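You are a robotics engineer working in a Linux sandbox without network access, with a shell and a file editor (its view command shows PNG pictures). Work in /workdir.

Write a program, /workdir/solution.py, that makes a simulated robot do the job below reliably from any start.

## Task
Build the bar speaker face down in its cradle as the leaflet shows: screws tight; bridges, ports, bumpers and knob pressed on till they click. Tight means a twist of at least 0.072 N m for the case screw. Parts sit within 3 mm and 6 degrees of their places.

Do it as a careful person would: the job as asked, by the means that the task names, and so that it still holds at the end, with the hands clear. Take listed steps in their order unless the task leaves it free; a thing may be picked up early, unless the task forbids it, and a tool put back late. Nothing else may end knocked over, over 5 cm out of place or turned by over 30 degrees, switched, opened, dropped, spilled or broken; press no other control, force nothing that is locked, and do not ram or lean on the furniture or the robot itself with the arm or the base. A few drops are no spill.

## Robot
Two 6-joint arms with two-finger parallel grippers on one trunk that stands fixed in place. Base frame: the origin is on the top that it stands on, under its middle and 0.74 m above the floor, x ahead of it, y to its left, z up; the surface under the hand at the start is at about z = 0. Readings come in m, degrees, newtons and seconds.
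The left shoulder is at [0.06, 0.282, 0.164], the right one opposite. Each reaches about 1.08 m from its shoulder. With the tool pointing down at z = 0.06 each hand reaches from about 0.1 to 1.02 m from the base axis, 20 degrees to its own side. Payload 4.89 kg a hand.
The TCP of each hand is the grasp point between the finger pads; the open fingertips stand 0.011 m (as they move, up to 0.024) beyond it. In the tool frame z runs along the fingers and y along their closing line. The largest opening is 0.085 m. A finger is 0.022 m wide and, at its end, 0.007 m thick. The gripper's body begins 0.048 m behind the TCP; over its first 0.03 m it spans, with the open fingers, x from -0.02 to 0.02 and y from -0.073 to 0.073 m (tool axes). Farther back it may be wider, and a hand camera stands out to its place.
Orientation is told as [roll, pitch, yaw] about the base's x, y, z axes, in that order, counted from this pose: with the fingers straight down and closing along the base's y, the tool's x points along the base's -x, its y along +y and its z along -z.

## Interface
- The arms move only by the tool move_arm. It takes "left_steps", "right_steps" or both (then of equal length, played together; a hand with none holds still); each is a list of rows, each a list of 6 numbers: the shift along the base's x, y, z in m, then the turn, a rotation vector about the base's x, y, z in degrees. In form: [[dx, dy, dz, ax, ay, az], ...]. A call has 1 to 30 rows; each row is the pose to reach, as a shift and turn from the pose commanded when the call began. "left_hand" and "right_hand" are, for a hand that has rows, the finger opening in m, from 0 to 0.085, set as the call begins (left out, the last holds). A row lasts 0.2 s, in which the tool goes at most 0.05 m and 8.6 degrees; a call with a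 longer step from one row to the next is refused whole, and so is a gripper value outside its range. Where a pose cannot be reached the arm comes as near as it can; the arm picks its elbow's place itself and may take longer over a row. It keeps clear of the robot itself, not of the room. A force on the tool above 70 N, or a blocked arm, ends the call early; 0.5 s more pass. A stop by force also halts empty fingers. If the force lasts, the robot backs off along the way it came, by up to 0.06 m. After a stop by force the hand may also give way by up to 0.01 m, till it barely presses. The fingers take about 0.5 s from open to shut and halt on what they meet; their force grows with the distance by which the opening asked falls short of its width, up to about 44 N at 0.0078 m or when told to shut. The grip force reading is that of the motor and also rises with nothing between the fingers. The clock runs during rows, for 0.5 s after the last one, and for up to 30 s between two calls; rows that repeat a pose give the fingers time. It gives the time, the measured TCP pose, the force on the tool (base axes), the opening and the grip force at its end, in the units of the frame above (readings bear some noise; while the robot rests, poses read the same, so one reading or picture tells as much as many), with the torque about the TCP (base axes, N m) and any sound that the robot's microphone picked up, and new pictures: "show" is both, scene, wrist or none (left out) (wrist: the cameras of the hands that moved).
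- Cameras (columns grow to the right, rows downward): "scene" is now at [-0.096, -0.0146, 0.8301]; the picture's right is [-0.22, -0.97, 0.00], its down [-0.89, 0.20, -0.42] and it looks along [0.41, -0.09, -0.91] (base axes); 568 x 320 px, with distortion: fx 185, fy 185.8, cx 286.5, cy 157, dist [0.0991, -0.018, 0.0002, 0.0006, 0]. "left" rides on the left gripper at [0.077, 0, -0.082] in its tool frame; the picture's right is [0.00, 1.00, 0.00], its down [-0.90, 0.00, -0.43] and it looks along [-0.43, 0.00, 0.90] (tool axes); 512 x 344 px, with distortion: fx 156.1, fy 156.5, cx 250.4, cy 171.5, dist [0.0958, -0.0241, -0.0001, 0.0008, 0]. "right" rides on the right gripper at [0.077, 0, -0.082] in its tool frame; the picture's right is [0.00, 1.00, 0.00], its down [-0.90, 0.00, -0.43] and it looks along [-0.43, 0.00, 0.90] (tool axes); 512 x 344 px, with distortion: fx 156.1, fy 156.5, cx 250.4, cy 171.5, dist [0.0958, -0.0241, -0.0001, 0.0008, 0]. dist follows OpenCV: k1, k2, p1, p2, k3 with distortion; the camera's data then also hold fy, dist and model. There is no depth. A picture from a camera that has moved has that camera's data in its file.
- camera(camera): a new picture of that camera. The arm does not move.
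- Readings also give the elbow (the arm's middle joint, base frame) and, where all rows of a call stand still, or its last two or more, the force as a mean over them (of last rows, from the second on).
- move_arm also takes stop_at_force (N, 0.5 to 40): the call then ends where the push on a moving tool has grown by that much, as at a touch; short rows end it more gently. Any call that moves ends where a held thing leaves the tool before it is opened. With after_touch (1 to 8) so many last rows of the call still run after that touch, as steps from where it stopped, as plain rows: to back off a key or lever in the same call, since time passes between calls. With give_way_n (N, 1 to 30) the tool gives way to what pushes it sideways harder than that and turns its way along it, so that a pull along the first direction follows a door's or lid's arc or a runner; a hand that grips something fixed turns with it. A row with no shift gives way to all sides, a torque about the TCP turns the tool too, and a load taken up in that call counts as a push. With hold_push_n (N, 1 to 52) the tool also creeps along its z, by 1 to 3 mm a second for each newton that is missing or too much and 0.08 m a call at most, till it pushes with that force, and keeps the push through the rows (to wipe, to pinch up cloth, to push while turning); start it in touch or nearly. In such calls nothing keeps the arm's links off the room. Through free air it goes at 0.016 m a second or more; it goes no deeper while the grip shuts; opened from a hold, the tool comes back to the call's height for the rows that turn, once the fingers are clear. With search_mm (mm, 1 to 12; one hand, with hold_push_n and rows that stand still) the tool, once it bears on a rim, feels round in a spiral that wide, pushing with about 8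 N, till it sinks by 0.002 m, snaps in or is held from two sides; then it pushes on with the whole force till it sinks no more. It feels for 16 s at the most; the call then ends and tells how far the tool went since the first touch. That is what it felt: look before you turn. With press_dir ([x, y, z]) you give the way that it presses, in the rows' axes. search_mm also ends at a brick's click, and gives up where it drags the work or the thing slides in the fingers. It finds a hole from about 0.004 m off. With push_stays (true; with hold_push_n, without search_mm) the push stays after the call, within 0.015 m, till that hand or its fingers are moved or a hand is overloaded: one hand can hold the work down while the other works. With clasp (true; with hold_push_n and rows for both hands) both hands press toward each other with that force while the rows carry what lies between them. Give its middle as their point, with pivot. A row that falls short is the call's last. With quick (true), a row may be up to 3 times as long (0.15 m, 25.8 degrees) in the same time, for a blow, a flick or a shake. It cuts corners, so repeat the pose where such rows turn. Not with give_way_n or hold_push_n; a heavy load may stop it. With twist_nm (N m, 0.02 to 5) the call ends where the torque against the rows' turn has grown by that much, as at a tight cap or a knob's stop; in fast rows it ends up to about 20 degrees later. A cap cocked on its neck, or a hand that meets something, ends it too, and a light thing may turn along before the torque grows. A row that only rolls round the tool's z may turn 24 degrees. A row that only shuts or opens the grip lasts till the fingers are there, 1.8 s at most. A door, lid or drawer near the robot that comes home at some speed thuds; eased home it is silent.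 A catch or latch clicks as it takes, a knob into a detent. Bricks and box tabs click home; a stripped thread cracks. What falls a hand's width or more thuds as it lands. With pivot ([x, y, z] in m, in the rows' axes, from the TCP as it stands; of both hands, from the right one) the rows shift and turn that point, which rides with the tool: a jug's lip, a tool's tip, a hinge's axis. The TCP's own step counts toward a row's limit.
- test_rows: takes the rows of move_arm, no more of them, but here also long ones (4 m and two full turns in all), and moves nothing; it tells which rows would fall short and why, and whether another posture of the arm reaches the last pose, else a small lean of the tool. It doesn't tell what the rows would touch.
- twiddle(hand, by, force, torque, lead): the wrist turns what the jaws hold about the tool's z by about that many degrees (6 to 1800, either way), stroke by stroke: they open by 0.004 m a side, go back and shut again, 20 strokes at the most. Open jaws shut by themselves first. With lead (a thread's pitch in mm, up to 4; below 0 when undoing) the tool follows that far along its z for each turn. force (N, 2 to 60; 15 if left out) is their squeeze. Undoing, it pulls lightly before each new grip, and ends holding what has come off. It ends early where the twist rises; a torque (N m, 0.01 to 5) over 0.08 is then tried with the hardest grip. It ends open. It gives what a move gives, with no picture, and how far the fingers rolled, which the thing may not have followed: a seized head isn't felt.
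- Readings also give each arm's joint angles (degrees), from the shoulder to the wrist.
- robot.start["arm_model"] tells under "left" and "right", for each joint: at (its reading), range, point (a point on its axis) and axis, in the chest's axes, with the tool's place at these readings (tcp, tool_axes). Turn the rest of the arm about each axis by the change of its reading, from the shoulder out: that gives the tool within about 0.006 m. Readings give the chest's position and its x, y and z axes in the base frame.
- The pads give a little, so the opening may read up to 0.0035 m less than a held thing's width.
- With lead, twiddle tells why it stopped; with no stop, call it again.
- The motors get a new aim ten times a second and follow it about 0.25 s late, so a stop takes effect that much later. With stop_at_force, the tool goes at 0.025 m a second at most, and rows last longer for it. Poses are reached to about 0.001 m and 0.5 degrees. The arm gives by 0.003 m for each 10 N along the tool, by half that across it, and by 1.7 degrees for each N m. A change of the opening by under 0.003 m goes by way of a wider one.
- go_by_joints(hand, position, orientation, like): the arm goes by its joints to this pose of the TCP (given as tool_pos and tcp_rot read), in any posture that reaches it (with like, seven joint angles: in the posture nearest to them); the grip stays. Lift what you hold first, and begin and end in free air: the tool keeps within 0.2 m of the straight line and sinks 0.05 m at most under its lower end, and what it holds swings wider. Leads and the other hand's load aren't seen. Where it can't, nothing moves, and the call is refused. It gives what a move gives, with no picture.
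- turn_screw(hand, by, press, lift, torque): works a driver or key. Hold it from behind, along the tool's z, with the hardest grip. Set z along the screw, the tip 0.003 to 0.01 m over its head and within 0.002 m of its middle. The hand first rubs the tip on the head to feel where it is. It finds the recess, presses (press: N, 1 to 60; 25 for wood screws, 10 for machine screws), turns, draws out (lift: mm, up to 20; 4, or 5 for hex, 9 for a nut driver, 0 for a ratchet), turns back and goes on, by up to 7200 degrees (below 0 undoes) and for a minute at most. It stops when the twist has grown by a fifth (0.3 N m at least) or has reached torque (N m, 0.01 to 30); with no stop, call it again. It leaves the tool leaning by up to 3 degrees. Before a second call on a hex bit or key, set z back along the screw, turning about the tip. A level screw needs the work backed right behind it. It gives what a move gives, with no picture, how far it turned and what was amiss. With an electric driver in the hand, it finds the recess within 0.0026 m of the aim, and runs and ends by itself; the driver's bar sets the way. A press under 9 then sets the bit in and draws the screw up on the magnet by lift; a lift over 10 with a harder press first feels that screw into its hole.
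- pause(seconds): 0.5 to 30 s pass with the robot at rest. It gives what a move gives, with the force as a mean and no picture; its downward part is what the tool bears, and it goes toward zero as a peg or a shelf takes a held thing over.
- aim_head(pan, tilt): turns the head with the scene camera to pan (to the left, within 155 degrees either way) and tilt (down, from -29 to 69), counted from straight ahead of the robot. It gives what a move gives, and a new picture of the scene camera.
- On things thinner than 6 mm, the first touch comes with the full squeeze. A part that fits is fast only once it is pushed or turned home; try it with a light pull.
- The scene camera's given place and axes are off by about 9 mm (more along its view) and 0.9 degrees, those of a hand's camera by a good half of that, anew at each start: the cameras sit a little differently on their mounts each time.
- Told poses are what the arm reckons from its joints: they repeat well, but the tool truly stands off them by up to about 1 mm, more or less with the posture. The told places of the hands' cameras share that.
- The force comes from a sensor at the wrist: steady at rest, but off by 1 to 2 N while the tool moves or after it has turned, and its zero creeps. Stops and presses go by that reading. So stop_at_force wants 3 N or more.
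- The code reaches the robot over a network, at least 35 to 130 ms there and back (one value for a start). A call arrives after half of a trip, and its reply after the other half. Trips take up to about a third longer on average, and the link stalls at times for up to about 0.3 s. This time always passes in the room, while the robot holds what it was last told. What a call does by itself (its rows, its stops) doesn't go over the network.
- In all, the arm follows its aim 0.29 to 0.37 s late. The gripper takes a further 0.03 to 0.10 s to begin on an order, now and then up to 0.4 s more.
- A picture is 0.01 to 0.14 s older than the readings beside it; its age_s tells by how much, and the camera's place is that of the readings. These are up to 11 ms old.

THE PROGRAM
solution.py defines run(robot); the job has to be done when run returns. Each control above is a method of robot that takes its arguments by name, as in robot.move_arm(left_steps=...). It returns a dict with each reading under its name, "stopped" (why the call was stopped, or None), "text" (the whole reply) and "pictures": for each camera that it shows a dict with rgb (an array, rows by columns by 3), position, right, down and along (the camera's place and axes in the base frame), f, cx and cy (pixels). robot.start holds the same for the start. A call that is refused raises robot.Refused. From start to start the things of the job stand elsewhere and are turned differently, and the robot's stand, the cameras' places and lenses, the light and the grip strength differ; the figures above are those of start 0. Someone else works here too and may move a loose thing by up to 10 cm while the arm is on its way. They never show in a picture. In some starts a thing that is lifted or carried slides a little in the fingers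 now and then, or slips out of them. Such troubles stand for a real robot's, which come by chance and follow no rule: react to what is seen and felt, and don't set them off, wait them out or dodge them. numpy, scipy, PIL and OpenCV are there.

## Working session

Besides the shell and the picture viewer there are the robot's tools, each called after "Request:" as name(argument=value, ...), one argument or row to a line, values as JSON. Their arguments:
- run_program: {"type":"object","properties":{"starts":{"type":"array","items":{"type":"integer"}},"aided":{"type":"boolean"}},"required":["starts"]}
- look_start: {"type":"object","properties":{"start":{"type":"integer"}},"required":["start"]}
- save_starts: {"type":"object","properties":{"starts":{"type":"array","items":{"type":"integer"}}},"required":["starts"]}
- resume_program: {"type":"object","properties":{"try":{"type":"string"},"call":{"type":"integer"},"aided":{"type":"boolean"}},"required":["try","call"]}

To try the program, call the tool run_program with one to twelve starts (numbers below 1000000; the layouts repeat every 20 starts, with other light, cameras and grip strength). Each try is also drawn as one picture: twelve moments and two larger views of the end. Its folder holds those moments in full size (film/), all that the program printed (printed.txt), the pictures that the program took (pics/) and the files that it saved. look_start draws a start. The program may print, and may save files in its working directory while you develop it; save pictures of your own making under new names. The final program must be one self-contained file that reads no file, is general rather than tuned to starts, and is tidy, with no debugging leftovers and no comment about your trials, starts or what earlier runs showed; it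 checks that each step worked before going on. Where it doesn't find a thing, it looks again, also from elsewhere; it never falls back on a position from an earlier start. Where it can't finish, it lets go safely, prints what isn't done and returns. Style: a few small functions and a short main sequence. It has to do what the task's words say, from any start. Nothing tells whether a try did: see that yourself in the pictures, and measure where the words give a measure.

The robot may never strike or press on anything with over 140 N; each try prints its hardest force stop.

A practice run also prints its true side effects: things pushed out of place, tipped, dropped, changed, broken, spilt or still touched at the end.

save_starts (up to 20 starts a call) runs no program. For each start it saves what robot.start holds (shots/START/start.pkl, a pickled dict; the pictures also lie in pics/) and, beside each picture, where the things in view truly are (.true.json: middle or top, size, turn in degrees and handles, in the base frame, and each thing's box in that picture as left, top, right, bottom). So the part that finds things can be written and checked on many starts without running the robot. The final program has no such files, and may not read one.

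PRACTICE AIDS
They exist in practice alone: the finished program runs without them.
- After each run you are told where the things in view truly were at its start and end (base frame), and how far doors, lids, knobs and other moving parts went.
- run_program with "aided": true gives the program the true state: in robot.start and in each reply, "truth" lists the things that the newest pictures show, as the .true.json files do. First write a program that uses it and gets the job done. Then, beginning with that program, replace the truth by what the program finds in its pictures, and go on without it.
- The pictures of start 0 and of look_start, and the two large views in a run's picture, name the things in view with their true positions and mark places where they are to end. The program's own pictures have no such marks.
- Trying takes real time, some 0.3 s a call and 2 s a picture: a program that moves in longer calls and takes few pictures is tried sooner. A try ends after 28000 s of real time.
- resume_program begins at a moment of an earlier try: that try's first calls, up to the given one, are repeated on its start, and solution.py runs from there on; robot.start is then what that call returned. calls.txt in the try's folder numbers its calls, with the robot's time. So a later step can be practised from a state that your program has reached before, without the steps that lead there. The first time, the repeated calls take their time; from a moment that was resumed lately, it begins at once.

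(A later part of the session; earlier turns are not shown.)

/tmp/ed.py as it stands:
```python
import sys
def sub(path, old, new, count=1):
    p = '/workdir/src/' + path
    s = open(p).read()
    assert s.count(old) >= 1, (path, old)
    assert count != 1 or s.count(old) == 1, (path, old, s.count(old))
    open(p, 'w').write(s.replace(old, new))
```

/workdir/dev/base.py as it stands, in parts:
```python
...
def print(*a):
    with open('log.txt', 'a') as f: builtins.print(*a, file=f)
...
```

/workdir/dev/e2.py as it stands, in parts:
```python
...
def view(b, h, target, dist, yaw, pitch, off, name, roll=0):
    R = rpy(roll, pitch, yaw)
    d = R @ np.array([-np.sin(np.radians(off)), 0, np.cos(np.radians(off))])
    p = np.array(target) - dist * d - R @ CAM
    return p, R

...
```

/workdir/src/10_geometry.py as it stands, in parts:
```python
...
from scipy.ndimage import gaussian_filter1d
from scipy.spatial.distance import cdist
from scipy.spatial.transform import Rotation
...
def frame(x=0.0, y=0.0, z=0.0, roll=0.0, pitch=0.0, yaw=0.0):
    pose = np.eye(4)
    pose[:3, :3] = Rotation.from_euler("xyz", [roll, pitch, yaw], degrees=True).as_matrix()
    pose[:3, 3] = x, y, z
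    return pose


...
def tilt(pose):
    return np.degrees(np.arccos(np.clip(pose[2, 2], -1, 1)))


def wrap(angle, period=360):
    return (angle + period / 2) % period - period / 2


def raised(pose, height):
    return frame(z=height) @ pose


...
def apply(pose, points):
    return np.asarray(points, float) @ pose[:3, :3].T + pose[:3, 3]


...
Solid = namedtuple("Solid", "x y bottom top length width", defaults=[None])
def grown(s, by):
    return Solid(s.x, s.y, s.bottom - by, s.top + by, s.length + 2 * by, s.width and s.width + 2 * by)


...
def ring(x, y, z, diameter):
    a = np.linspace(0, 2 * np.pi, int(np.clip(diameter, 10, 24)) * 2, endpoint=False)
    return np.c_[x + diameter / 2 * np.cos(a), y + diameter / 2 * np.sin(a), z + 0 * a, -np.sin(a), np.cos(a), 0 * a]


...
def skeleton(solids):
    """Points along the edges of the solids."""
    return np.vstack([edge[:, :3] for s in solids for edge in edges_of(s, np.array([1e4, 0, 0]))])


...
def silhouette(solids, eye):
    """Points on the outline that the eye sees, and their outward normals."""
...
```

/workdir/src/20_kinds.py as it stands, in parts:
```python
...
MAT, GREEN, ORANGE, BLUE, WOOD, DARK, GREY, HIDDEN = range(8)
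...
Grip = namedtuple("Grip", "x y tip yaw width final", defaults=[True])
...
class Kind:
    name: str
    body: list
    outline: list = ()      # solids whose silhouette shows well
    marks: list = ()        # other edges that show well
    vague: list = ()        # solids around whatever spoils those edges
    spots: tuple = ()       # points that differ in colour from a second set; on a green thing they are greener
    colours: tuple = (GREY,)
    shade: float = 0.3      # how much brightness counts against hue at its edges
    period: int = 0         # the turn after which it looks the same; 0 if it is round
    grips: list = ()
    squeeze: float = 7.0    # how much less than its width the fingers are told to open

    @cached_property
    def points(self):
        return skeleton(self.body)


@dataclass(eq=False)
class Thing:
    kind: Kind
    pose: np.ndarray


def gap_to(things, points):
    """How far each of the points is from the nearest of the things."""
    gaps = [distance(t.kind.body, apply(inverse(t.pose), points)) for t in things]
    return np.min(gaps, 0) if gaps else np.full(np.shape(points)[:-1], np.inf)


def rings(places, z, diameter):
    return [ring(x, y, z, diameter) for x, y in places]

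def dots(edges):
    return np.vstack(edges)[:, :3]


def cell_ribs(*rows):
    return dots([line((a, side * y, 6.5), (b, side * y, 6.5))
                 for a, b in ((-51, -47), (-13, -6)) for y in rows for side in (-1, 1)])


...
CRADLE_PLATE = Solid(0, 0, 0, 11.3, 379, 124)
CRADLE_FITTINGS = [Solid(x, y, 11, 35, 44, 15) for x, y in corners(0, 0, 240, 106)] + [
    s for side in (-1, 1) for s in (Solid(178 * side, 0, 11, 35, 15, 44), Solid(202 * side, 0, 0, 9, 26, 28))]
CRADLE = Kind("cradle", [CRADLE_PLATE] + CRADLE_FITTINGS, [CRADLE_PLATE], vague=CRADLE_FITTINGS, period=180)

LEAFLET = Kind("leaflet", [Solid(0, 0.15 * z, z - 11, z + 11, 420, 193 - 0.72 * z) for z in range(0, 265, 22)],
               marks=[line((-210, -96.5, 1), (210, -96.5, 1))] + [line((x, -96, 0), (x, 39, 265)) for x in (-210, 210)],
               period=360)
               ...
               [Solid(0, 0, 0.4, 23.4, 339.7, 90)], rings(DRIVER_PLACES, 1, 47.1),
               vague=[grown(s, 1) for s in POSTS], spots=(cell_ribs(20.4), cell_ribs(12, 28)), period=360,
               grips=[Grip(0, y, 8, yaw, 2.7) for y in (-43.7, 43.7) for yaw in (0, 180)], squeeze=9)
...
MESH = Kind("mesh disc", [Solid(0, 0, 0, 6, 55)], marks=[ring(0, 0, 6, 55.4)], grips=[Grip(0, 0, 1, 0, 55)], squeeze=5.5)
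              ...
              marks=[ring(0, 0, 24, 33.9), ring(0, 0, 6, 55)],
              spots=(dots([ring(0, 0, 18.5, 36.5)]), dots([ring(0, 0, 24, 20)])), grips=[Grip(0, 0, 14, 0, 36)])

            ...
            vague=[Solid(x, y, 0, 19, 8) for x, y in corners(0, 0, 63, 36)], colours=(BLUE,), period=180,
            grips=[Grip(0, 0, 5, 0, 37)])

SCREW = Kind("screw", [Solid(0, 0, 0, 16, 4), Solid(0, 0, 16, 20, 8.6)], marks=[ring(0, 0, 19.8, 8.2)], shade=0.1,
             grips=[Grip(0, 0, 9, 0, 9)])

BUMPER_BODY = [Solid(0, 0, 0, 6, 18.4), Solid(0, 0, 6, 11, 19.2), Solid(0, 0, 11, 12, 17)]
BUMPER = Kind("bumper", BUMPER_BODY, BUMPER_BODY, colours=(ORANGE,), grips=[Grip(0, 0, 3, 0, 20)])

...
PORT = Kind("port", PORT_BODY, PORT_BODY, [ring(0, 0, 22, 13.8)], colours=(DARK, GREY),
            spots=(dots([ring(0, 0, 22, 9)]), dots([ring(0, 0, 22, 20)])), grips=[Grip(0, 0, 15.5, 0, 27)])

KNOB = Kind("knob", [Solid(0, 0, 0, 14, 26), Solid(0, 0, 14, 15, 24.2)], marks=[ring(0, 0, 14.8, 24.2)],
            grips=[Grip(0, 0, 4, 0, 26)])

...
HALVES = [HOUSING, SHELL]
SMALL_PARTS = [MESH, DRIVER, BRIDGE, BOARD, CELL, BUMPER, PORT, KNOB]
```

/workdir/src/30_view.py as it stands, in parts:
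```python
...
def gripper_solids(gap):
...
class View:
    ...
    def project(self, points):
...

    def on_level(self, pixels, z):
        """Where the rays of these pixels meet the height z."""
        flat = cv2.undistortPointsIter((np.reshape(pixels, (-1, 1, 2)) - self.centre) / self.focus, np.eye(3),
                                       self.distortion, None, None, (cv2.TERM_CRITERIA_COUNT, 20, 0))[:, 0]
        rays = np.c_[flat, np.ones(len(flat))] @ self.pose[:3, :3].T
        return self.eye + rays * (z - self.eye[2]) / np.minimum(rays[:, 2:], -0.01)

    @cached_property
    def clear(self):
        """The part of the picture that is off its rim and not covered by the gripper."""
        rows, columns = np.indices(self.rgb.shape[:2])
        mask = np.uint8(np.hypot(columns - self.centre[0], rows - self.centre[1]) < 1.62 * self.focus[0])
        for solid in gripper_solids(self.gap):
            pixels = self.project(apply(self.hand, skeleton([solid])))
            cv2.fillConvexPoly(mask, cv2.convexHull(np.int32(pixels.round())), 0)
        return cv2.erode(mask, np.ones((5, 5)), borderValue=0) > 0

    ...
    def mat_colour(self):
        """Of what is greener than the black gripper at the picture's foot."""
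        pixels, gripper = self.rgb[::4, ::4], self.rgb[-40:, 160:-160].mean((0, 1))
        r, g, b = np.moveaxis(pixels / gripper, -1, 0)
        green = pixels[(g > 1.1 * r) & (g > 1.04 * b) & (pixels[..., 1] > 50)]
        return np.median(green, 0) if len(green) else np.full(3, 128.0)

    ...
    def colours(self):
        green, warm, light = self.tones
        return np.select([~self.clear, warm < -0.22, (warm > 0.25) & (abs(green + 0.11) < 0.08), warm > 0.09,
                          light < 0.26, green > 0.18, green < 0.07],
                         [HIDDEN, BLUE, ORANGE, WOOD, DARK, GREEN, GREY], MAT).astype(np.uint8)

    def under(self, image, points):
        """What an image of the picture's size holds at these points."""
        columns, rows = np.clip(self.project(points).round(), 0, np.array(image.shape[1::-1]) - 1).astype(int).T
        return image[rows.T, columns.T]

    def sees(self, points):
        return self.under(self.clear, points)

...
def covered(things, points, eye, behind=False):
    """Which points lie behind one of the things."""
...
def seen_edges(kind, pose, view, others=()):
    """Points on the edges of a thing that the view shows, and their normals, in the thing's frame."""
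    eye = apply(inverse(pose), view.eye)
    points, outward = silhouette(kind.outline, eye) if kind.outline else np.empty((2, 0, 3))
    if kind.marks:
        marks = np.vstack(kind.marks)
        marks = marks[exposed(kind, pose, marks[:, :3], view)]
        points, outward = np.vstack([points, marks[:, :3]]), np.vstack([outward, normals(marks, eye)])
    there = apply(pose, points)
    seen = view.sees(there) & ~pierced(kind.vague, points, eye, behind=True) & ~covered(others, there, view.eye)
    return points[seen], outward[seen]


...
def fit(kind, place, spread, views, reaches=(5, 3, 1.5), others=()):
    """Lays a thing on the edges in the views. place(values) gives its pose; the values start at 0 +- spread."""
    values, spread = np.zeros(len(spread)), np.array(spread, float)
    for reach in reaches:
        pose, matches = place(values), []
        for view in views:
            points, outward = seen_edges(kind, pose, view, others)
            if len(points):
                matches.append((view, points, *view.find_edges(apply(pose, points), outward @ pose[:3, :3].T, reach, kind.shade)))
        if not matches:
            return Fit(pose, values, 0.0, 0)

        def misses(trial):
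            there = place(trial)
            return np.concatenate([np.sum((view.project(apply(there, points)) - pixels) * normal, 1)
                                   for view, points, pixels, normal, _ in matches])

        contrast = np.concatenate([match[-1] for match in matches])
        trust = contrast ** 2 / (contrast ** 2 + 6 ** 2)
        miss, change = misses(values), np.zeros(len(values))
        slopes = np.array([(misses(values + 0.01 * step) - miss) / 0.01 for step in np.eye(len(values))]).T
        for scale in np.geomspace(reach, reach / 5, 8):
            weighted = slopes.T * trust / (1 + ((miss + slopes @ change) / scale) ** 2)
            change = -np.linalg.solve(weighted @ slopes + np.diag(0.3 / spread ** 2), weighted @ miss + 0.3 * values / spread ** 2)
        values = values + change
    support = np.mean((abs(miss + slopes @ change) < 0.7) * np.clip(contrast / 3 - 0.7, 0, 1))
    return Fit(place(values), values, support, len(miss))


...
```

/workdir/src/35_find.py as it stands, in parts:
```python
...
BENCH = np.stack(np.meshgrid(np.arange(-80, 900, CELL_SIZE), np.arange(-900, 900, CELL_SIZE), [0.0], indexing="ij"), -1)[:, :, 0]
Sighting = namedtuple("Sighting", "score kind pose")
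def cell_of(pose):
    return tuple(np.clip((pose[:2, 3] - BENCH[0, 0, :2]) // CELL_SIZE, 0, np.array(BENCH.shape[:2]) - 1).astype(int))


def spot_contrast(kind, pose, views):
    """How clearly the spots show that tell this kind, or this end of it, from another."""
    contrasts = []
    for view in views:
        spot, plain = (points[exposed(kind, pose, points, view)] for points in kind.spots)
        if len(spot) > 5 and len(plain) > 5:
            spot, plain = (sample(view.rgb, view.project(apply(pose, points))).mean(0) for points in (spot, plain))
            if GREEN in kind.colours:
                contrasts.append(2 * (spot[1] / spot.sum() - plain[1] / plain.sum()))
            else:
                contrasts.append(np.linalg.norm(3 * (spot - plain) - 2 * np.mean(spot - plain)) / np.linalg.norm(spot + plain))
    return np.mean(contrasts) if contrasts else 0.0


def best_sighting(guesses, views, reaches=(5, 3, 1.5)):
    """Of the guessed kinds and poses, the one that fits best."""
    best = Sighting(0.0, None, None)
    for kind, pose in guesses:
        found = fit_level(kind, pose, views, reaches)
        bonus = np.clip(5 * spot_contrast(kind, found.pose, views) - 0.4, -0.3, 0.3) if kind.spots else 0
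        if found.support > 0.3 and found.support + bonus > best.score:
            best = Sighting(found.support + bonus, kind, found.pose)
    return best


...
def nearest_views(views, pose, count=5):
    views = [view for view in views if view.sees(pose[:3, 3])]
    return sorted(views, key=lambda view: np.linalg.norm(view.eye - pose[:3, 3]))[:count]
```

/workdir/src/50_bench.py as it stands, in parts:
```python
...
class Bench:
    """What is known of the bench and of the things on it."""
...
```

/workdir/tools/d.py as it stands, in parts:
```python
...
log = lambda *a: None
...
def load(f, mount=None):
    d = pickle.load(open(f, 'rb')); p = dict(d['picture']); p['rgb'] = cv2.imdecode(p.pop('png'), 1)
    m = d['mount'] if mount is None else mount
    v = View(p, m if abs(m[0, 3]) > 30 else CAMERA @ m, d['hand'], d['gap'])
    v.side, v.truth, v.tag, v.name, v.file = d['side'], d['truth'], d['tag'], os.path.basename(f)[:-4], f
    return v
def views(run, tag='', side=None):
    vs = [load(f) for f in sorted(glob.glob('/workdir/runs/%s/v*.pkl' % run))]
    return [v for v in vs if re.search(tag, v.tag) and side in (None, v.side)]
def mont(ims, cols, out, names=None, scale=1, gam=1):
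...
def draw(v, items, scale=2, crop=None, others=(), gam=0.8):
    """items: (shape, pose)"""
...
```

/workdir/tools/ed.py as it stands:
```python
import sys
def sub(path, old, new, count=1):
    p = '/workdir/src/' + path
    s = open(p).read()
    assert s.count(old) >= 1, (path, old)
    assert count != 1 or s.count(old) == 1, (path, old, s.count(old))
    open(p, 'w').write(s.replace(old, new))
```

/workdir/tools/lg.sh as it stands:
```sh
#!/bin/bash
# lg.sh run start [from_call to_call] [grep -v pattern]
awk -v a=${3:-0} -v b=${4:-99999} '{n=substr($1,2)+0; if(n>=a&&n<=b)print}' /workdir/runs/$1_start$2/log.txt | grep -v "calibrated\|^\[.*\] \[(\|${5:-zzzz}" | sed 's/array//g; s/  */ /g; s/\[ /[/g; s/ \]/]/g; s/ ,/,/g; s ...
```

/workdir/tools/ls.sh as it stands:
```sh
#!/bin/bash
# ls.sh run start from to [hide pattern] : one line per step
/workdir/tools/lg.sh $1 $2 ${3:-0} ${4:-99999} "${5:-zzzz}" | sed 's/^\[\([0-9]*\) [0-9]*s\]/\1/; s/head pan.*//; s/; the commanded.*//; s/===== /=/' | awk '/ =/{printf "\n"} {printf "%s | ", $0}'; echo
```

View /workdir/v/a.png

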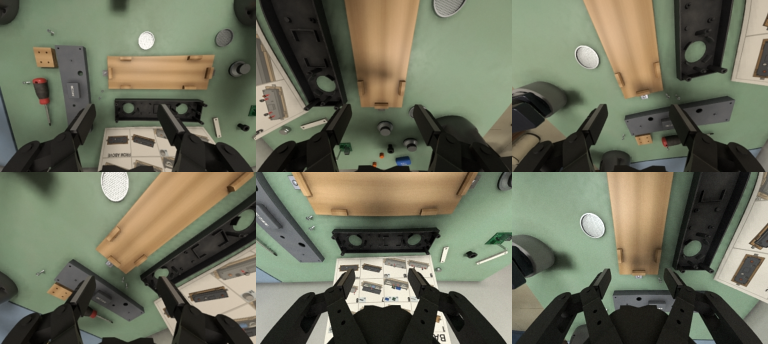

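```bash
cd /workdir && cat > tools/p.py <<'E'
from ed import sub
sub('30_view.py','''        """Of what is greener than the black gripper at the picture's foot."""
        pixels, gripper = self.rgb[::4, ::4], self.rgb[-40:, 160:-160].mean((0, 1))
        r, g, b = np.moveaxis(pixels / gripper, -1, 0)
        green = pixels[(g > 1.1 * r) & (g > 1.04 * b) & (pixels[..., 1] > 50)]
''','''        """Found by a test that a warm or a cool cast does not upset."""
        pixels = cv2.blur(self.rgb, (4, 4))[::4, ::4]
        r, g, b = np.log(np.moveaxis(pixels, -1, 0) + 1)
        green = pixels[(2 * g - r - b > 0.2) & (abs(r - b) < 0.33) & (g > r - 0.04) & (pixels[..., 1] > 50)]
''')
E
cd tools && python p.py && python - <<'E'
from d import *
for d in sorted(glob.glob('/workdir/runs/02[156]_start*')):
    vs=[load(f) for f in sorted(glob.glob(d+'/v*.pkl'))[:150]]
    o=d[-3:]
    for side in ('right','left'):
        c=np.array([np.log(v.mat_colour[[0,2]]/v.mat_colour[1]) for v in vs if v.side==side]); dev=np.linalg.norm(c-np.median(c,0),axis=1)
        o+=' %s %s'%(np.median(c,0),[(v.name,v.tag) for v,e in zip([v for v in vs if v.side==side],dev) if e>0.05][:3])
    print(o)
E
cat > dd.py <<'E'
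"""the drop cases"""
from d import *
names={'mesh disc':'mesh','driver':'bar driver','cell pack':'cell','bumper':'bumper','knob':'knob','port':'port','screw':'case screw','bridge':'bridge','sound board':'board'}
K={k.name:k for k in [CRADLE,LEAFLET,SCREW]+HALVES+SMALL_PARTS}
def cases(pat):
  for d in sorted(glob.glob('/workdir/runs/%s'%pat)):
    fs=sorted(glob.glob(d+'/v*.pkl')); TT={f:pickle.load(open(f,'rb')) for f in fs}
    for df in sorted(glob.glob(d+'/drop_*.pk'),key=lambda f:int(f.split('_')[-1][:-3])):
        n=int(df.split('_')[-1][:-3]); st=pickle.load(open(df,'rb')); nm=names[st['kind']]
        T=lambda f:[t for t in TT[f]['truth'] if nm in t['name']]
        before=np.array([t['centre'] for f in fs if int(f[-8:-4])<n for t in T(f)]).reshape(-1,3)
        mine=[]
        for f in fs:
            if int(f[-8:-4])>n:
                if TT[f]['tag']!='look_from': break
                mine.append(f)
        new=[t for f in fs if n<int(f[-8:-4])<n+22 for t in T(f) if not len(before) or np.linalg.norm(before-t['centre'],axis=1).min()>0.004]
        b=Bench(); up=lambda ts:[Thing(K[n],p) for n,p in ts]
        b.built,b.loose,b.tall,b.wall=up(st['built']),up(st['loose']),up(st['tall']),st['wall']
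        b.on_mat,b.bare=(np.unpackbits(st[k])[:b.bare.size].reshape(b.bare.shape)>0 for k in ('on_mat','bare'))
        yield '%s:%d'%(d[-3:],n),K[st['kind']],b,[load(f) for f in mine],(new[0] if new else None),st
if __name__=='__main__':
    ims=[];lab=[]
    for name,kind,b,vs,t,st in cases(sys.argv[1]):
        if t is None: print(name,kind.name,'unseen',len(vs),end=' | '); continue
        c=np.array(t['centre'])*1000; print(name,kind.name,t['tilt'],int(c[2]),'d%.0f'%np.linalg.norm(c[:2]-st['at'][:2,3]),len(vs),end=' | ')
        if t['tilt']>10:
            for v in nearest_views(vs,frame(*c),2): ims.append(draw(v,[],3,(c,26))); lab.append('%s %d'%(name,t['tilt']))
    mont(ims,8,'a',lab)
E
python dd.py '026*'
```

```text
rt0 [-0.2  -0.15] [] [-0.18 -0.16] []
rt2 [-0.26 -0.11] [] [-0.18 -0.15] []
rt5 [-0.18 -0.14] [] [-0.19 -0.15] []
rt7 [-0.23 -0.09] [] [-0.22 -0.1 ] []
100 [-0.22 -0.14] [] [-0.17 -0.15] []
101 [-0.17 -0.13] [] [-0.17 -0.12] []
103 [-0.11 -0.21] [] [-0.2  -0.16] []
104 [-0.13 -0.19] [] [-0.03 -0.26] []
106 [-0.12 -0.25] [] [-0.18 -0.19] []
107 [-0.19 -0.14] [] [-0.22 -0.15] []
108 [-0.14 -0.22] [] [-0.16 -0.19] []
109 [-0.15 -0.2 ] [] [-0.16 -0.17] []
104 [-0.13 -0.19] [] [-0.03 -0.26] []
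110 [-0.2  -0.09] [] [-0.18 -0.09] []
111 [-0.16 -0.19] [] [-0.17 -0.2 ] []
112 [-0.22 -0.14] [] [-0.22 -0.13] []
104:147 knob 0 8 d9 2 | 104:207 port 180 11 d55 2 | 104:240 port 73 11 d135 3 | 104:263 bumper 0 6 d1 3 | 104:286 bumper 0 6 d1 3 | 104:309 driver 0 12 d1 3 | 104:332 driver 0 31 d7 3 | 110:147 knob 0 8 d15 3 | 111:147 knob 0 8 d7 3 | 111:194 port 73 11 d28 3 | 111:217 port 180 11 d46 3 | 111:240 bumper 90 10 d133 3 | 112:146 knob unseen 1 | 112:164 port 180 11 d121 3 | 112:187 port 0 11 d1 3 | 112:210 bumper 180 6 d13 2 | 112:230 bumper 180 6 d107 3 | 112:253 driver 0 12 d1 3 | 112:276 mesh disc 0 3 d3 3 | 112:312 bridge 0 4 d4 3 | 112:335 bridge 0 4 d14 2 | 112:373 cell pack 90 19 d22 3 | 112:396 sound board 0 24 d4 3 | 112:419 screw 81 3 d28 3 | 112:442 screw 81 18 d61 3 | 112:465 screw 81 3 d45 3 | 112:492 screw 81 3 d2 3 | 
```

View /workdir/v/a.png

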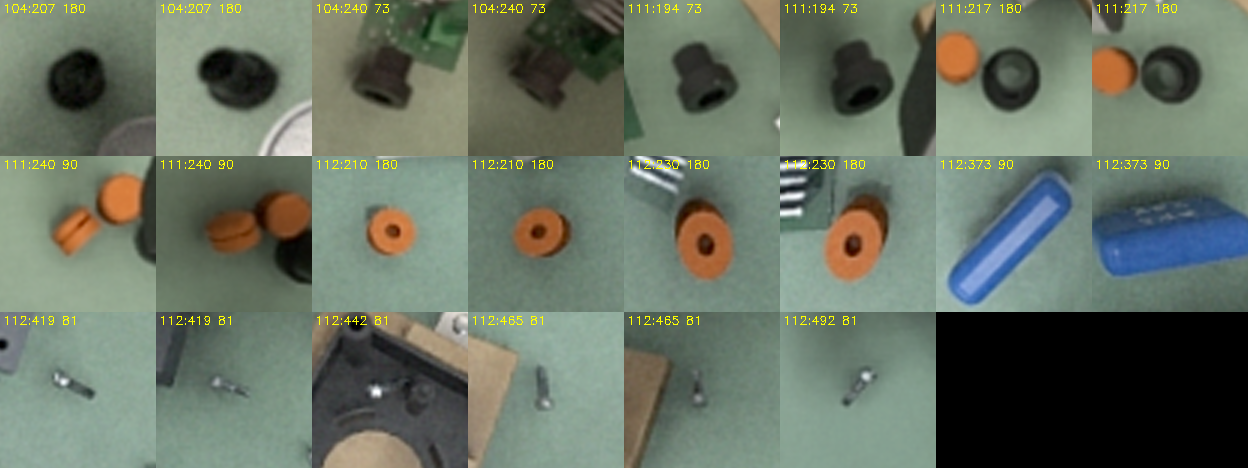

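```bash
cd /workdir/tools && python - <<'E'
from d import *
vs=views('026_start111')[:40]
c=np.array([296,-174,14.])
near=nearest_views(vs,frame(*c),10)
mont([draw(v,[],3,(c,38)) for v in near],5,'a',[v.name+' %.0f'%np.linalg.norm(v.eye-c) for v in near])
print({(tuple(t['centre']),t['tilt']) for v in vs for t in v.truth if t['name']=='case screw'})
st=pickle.load(open(sorted(glob.glob('/workdir/runs/026_start111/state*'))[0],'rb'))
print([p[:2,3].round() for n,p in st['loose'] if n=='screw'])
E
./ls.sh 025 108 720 812 "host\|seen\|in hand\|bear" | cut -c1-600
```

```text
{((0.089, -0.079, 0.01), 0), ((0.253, -0.2, 0.01), 0), ((0.414, -0.192, 0.01), 0), ((0.296, -0.174, 0.014), 0)}
[array([ 415., -192.]), array([ 254., -199.]), array([ 90., -79.])]
797 TROUBLE the screw is out of reach | 
797 =install screw | 800 hold screw [391. -106.] right cost 3.2 [-0. 15.] True | 807 gripped 8.8 22.1 | 811 at seat ([-0.4 -0. -0.7 2. -0.] 0.17 6) 8.8 45.0 | 
```

View /workdir/v/a.png

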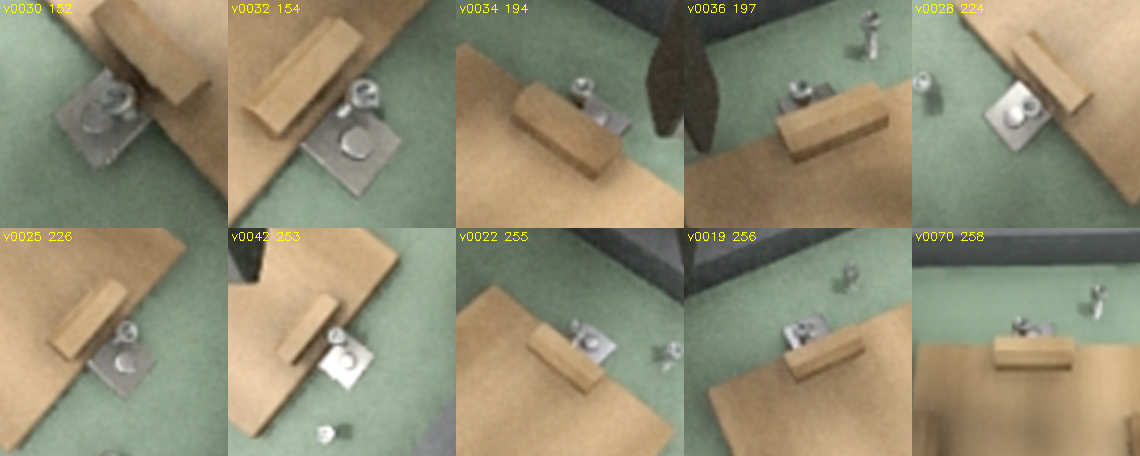

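```bash
cd /workdir && cat > tools/p.py <<'E'
from ed import sub
f='20_kinds.py'
sub(f,'''    squeeze: float = 7.0    # how much less than its width the fingers are told to open

    @cached_property
    def points(self):
        return skeleton(self.body)
''','''    squeeze: float = 7.0    # how much less than its width the fingers are told to open
    toppled: tuple = ()     # the tilts at which it may also come to rest

    @cached_property
    def points(self):
        return skeleton(self.body)

    @cached_property
    def size(self):
        return max(s.length for s in self.body)

    @cached_property
    def waist(self):
        """The middle of its widest part."""
        return next(np.array([0, 0, (s.bottom + s.top) / 2]) for s in self.body if s.length == self.size)

    def resting(self, place, yaw, tipped):
        """Its pose with the waist over this place of what it rests on, and the top tipped toward the yaw."""
        pose = frame(pitch=tipped, yaw=yaw) @ frame(*-self.waist, yaw=90)
        return frame(*place) @ raised(pose, -apply(pose, self.points)[:, 2].min())
''')
sub(f,'''    kind: Kind
    pose: np.ndarray


def gap_to''','''    kind: Kind
    pose: np.ndarray

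    @property
    def middle(self):
        return apply(self.pose, self.kind.waist)


def gap_to''')
sub(f,'''    s for side in (-1, 1) for s in (Solid(178 * side, 0, 11, 35, 15, 44), Solid(202 * side, 0, 0, 9, 26, 28))]
CRADLE = Kind("cradle", [CRADLE_PLATE] + CRADLE_FITTINGS, [CRADLE_PLATE], vague=CRADLE_FITTINGS, period=180)
''','''    Solid(side * x, 0, *size) for side in (-1, 1) for x, *size in ((178, 11, 35, 15, 44), (202, 0, 4, 26, 28), (204, 4, 9, 11))]
CRADLE = Kind("cradle", [CRADLE_PLATE] + CRADLE_FITTINGS, [CRADLE_PLATE], vague=CRADLE_FITTINGS, colours=(WOOD,), period=180)
''')
sub(f,'''cell_ribs(12, 28)), period=360,''','''cell_ribs(12, 28)), colours=(DARK,), period=360,''')
sub(f,'''grips=[Grip(0, 0, 14, 0, 36)])''','''grips=[Grip(0, 0, 14, 0, 36)],
              toppled=(120, 180))''')
sub(f,'''            grips=[Grip(0, 0, 5, 0, 37)])''','''            grips=[Grip(0, 0, 5, 0, 37)], toppled=(90,))''')
sub(f,'''             grips=[Grip(0, 0, 9, 0, 9)])''','''             grips=[Grip(x, 0, 9, 0, 9) for x in (0, 6, -6)], toppled=(81,))''')
sub(f,'''BUMPER_BODY, BUMPER_BODY, colours=(ORANGE,), grips=[Grip(0, 0, 3, 0, 20)])''','''BUMPER_BODY, BUMPER_BODY, spots=BORE, colours=(ORANGE,), grips=[Grip(0, 0, 2, 0, 20)],
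              toppled=(90, 180))''')
sub(f,'''BUMPER_BODY = [''','''BORE = dots([ring(0, 0, 0, 2.5)]), dots([ring(0, 0, 0, 13)])

BUMPER_BODY = [''')
sub(f,'''grips=[Grip(0, 0, 15.5, 0, 27)])''','''grips=[Grip(0, 0, 15.5, 0, 27)],
            toppled=(73, 180))''')
sub(f,'''            grips=[Grip(0, 0, 4, 0, 26)])''','''            spots=BORE, grips=[Grip(0, 0, 1.5, 0, 26)], toppled=(90, 180))''')
sub('10_geometry.py','''def wrap(''','''def is_toppled(pose):
    return tilt(pose) > 55


def wrap(''')
f='30_view.py'
sub(f,'''    @cached_property
    def clear(self):''','''    def filled_by(self, solids, pose):
        mask = np.zeros(self.rgb.shape[:2], np.uint8)
        for solid in solids:
            pixels = self.project(apply(pose, skeleton([solid])))
            cv2.fillConvexPoly(mask, cv2.convexHull(np.int32(pixels.round())), 1)
        return mask > 0

    @cached_property
    def clear(self):''')
sub(f,'''        mask = np.uint8(np.hypot(columns - self.centre[0], rows - self.centre[1]) < 1.62 * self.focus[0])
        for solid in gripper_solids(self.gap):
            pixels = self.project(apply(self.hand, skeleton([solid])))
            cv2.fillConvexPoly(mask, cv2.convexHull(np.int32(pixels.round())), 0)
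        return''','''        inner = np.hypot(columns - self.centre[0], rows - self.centre[1]) < 1.62 * self.focus[0]
        mask = np.uint8(inner & ~self.filled_by(gripper_solids(self.gap), self.hand))
        return''')
sub(f,'''    points, outward = silhouette(kind.outline, eye) if kind.outline else np.empty((2, 0, 3))
''','''    outline = kind.body if is_toppled(pose) else kind.outline
    points, outward = silhouette(outline, eye) if outline else np.empty((2, 0, 3))
''')
f='35_find.py'
sub(f,'''def spot_contrast(kind, pose, views):
    """How clearly the spots show that tell this kind, or this end of it, from another."""''','''def spot_bonus(kind, pose, views):
    """For how clearly the spots show that tell this kind, or this end of it, from another."""''')
sub(f,'''    return np.mean(contrasts) if contrasts else 0.0
''','''    return np.clip(5 * np.mean(contrasts) - 0.4, -0.3, 0.3) if contrasts else 0.0
''')
sub(f,'''    for view in views:
        spot, plain = (points[''','''    for view in views if kind.spots else ():
        spot, plain = (points[''')
sub(f,'''        bonus = np.clip(5 * spot_contrast(kind, found.pose, views) - 0.4, -0.3, 0.3) if kind.spots else 0
        if found.support > 0.3 and found.support + bonus > best.score:
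            best = Sighting(found.support + bonus, kind, found.pose)
''','''        score = found.support + spot_bonus(kind, found.pose, views)
        if found.support > 0.3 and score > best.score:
            best = Sighting(score, kind, found.pose)
''')
E
cd tools && python p.py && cat > ../src/37_strays.py <<'E'
# ---------------------------------------------------------------- finding a part that has gone astray

def unexplained(view, colour, known):
    """The pixels of this colour that belong to no known thing."""
    explained = np.zeros(view.colours.shape, bool)
    for thing in known:
        if colour in thing.kind.colours:
            explained |= view.filled_by([grown(s, 2) for s in thing.kind.body], thing.pose)
    return (view.colours == colour) & ~explained


def odd_places(kind, views, known, cells, count=6):
    """Points over these cells of the bench where the views agree on something new that has the colour of this kind."""
    points = np.concatenate([BENCH[cells] + (0, 0, z) for z in range(3, 76, 4)])
    votes = np.array([view.under(unexplained(view, kind.colours[0], known), points) for view in views])
    points, votes = points[votes.sum(0) > 1], votes[:, votes.sum(0) > 1]
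    shown = np.array([view.sees(points) & ~covered(known, points, view.eye) for view in views])
    weight = (votes & shown).sum(0) - 2 * (shown & ~votes).sum(0)
    agreed = (weight > 0) & (gap_to(known, points) > 1)
    points, weight = points[agreed], weight[agreed]
    for _ in range(count):
        if len(points):
            near = [np.array(group) for group in cKDTree(points).query_ball_point(points[::len(points) // 500 + 1], 0.6 * kind.size)]
            group = max(near, key=lambda group: weight[group].sum())
            place = np.average(points[group], 0, weight[group])
            yield place
            rest = np.linalg.norm(points - place, axis=1) > 0.9 * kind.size
            points, weight = points[rest], weight[rest]


def sightings_at(place, kind, views, known):
    """How well a part fits here in each way that it may lie, on the mat or on something else."""
    views = nearest_views(views, frame(*place), 4)
    near = [t for t in known if gap_to([t], place) < kind.size + 30]
    propped = gap_to(near, place) < kind.size / 2 + 15
    for tipped in (0, *kind.toppled):
        for yaw in range(0, 360 if tipped % 180 else kind.period or 1, 30):
            pose = kind.resting((0, 0, 0), yaw, tipped)
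            x, y, z = place - apply(pose, kind.points.mean(0))
            starts = [(0, [6, 6, 0.01, 0.01, 0.01, 20])] + [(z, [6, 6, 6, kind.size / 5, kind.size / 5, 20])] * bool(propped)
            for height, spread in starts:
                found = fit(kind, lambda v: frame(x, y, height) @ frame(*v) @ pose, spread, views, (6, 4, 2.5, 1.5), near)
                yield Sighting(found.support + spot_bonus(kind, found.pose, views) - 0.1 * (height != 0), kind, found.pose)


E
sed -i 's/^from scipy.spatial.distance import cdist/from scipy.spatial import cKDTree\nfrom scipy.spatial.distance import cdist/' ../src/10_geometry.py
cat > st.py <<'E'
from dd import *
def extra():
    def st(run,n):
        s=pickle.load(open('/workdir/runs/%s/state_%d.pk'%(run,n),'rb')); b=Bench(); up=lambda ts:[Thing(K[n],p) for n,p in ts]
        b.built,b.loose,b.tall,b.wall=up(s['built']),up(s['loose']),up(s['tall']),s['wall']
        b.on_mat,b.bare=(np.unpackbits(s[k])[:b.bare.size].reshape(b.bare.shape)>0 for k in ('on_mat','bare')); return b
    V=lambda run,a,b:[load(f) for f in sorted(glob.glob('/workdir/runs/%s/v*.pkl'%run)) if a<=int(f[-8:-4])<=b]
    b=st('025_start103',171); b.loose=[t for t in b.loose if t.kind is not MESH]
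    yield '103',MESH,b,V('025_start103',200,233),dict(centre=[.193,.163,.006],tilt=7),None
    n=int(sorted(glob.glob('/workdir/runs/026_start111/state*'))[0].split('_')[-1][:-3])
    yield '111',SCREW,st('026_start111',n),V('026_start111',38,60),dict(centre=[.296,-.174,.014],tilt=0),None
if __name__=='__main__':
  for name,kind,b,vs,t,st in itertools.chain(extra(),cases(sys.argv[1])):
    if t is None or len(sys.argv)>2 and not re.search(sys.argv[2],name+kind.name): continue
    c=np.array(t['centre'])*1000; known=b.built+b.loose+b.tall; t0=time.time()
    cells=b.on_mat&(b.bare|(gap_to(b.built+b.loose,BENCH+(0,0,1))<16))
    o=''; other=0
    for i,p in enumerate(odd_places(kind,vs,known,cells)):
        ss=sorted(sightings_at(p,kind,vs,known),key=lambda s:-s.score); s=ss[0]
        m=apply(s.pose,(0,0,kind.points[:,2].max()/2))
        if np.linalg.norm(m-c)<12:
            r=[x for x in ss if x.pose[:3,2]@s.pose[:3,2]<0.7][:1]
            o+=' #%d %s t%.0f s%.2f %s'%(i,(m-c).round().astype(int),tilt(s.pose),s.score,['%.0f:%.2f'%(tilt(x.pose),x.score) for x in r])
        elif s.score>other: other=s.score; om=m.round()
    print(name,kind.name,t['tilt'],o,'| other %.2f'%other,om if other>0.45 else '','%.0fs'%(time.time()-t0))
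E
python st.py '026*'
```

```text
103 mesh disc 7  #1 [ 1  1 -3] t0 s0.78 [] | other 0.40  2s
111 screw 0  | other 0.66 [ 289. -175.    4.] 7s
104:147 knob 0  #0 [ 0  0 -2] t6 s0.90 ['90:0.42'] | other 0.36  3s
104:207 port 180  #0 [1 0 0] t180 s0.98 ['7:0.83'] | other 0.73 [264. 306.  11.] 3s
104:240 port 73  #1 [1 2 1] t73 s0.95 ['73:0.68'] | other 0.99 [127. 278.  11.] 4s
104:263 bumper 0  #0 [0 1 0] t0 s0.95 ['79:0.91'] #1 [0 1 0] t0 s0.95 ['175:0.95'] | other 0.00  2s
104:286 bumper 0  #1 [0 0 0] t0 s1.00 ['90:0.96'] #2 [0 0 0] t0 s1.00 ['90:0.93'] | other 1.00 [403. 302.   6.] 2s
104:309 driver 0  #0 [1 0 0] t0 s1.15 ['120:0.40'] | other 0.51 [260.  36.  12.] 5s
104:332 driver 0  #1 [ 0  0 -1] t0 s1.12 ['180:0.57'] | other 0.48 [725. 321.  21.] 4s
110:147 knob 0  | other 0.76 [302.  26.  13.] 7s
111:147 knob 0  | other 0.27  3s
111:194 port 73  #1 [0 0 1] t73 s1.24 ['73:0.66'] | other 0.51 [107. 368.  12.] 3s
111:217 port 180  | other 0.77 [328. 245.  11.] 3s
111:240 bumper 90  #0 [0 0 0] t90 s0.90 ['90:0.83'] #1 [-2  6  0] t90 s0.77 ['180:0.75'] | other 0.00  2s
112:164 port 180  | other 0.70 [269. 427.  12.] 1s
112:187 port 0  | other 0.87 [315. 602.   7.] 3s
112:210 bumper 180  #0 [0 0 0] t180 s0.96 ['90:0.96'] #1 [0 0 0] t180 s0.98 ['90:0.96'] | other 0.00  1s
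112:230 bumper 180  #0 [-1 -1  0] t180 s1.14 ['90:0.86'] #4 [ 0 -1 10] t177 s0.87 ['90:0.84'] | other 1.27 [468. 323.   6.] 3s
112:253 driver 0  #0 [-1  0  0] t0 s1.23 ['120:0.55'] | other 0.61 [291. 323.  12.] 5s
112:276 mesh disc 0  #2 [1 0 0] t0 s1.00 [] | other 0.58 [274. 378.   6.] 1s
112:312 bridge 0  #2 [0 0 0] t0 s1.00 [] | other 0.45  2s
112:335 bridge 0  | other 0.56 [482. 249.   4.] 1s
112:373 cell pack 90  #0 [ 0 -4 -1] t90 s0.50 ['90:0.50'] | other 0.00  1s
112:396 sound board 0  | other 0.62 [282. 599.  24.] 1s
112:419 screw 81  | other 0.86 [259.   1.  10.] 4s
112:442 screw 81  | other 0.85 [260.  19.  10.] 4s
112:465 screw 81  | other 0.40  4s
112:492 screw 81  | other 0.26  3s
```

```bash
cd /workdir/tools && python - <<'E'
from st import *
pal=np.array([(0,160,0),(0,255,0),(255,128,0),(0,0,255),(160,110,50),(60,60,60),(200,200,200),(0,0,0)])
ims=[];lab=[]
for name,kind,b,vs,t,st in itertools.chain(extra(),cases('026*')):
    if name not in ('111','110:147','111:147','111:217','112:164','112:187','112:335','112:396','112:419','112:465','112:492'): continue
    c=np.array(t['centre'])*1000; nv=nearest_views(vs,frame(*c),3)
    print(name,kind.name,c,len(nv),b.bare[cell_of(frame(*c))],gap_to(b.built+b.loose+b.tall,c).round())
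    if kind in (SCREW,KNOB):
      for v in nv[:2]:
        ims.append(draw(v,[],2,(c,22))); lab.append(name); col=v.colours; v.rgb=np.float32(pal[col]); ims.append(draw(v,[],2,(c,22))); lab.append('')
mont(ims,12,'a',lab)
E
```

```text
111 screw [ 296. -174.   14.] 3 False 5.0
110:147 knob [345. 238.   8.] 3 True 7.0
111:147 knob [173. 518.   8.] 3 True 82.0
111:217 port [256. 254.  11.] 3 True 16.0
112:164 port [473. 189.  11.] 0 True 33.0
112:187 port [352. 385.  11.] 1 True 50.0
112:335 bridge [465. 273.   4.] 2 True 41.0
112:396 sound board [300. 608.  24.] 1 True 273.0
112:419 screw [ 202. -130.    3.] 3 True 30.0
112:465 screw [212. -60.   3.] 3 True 16.0
112:492 screw [ 178. -196.    3.] 1 True 56.0
```

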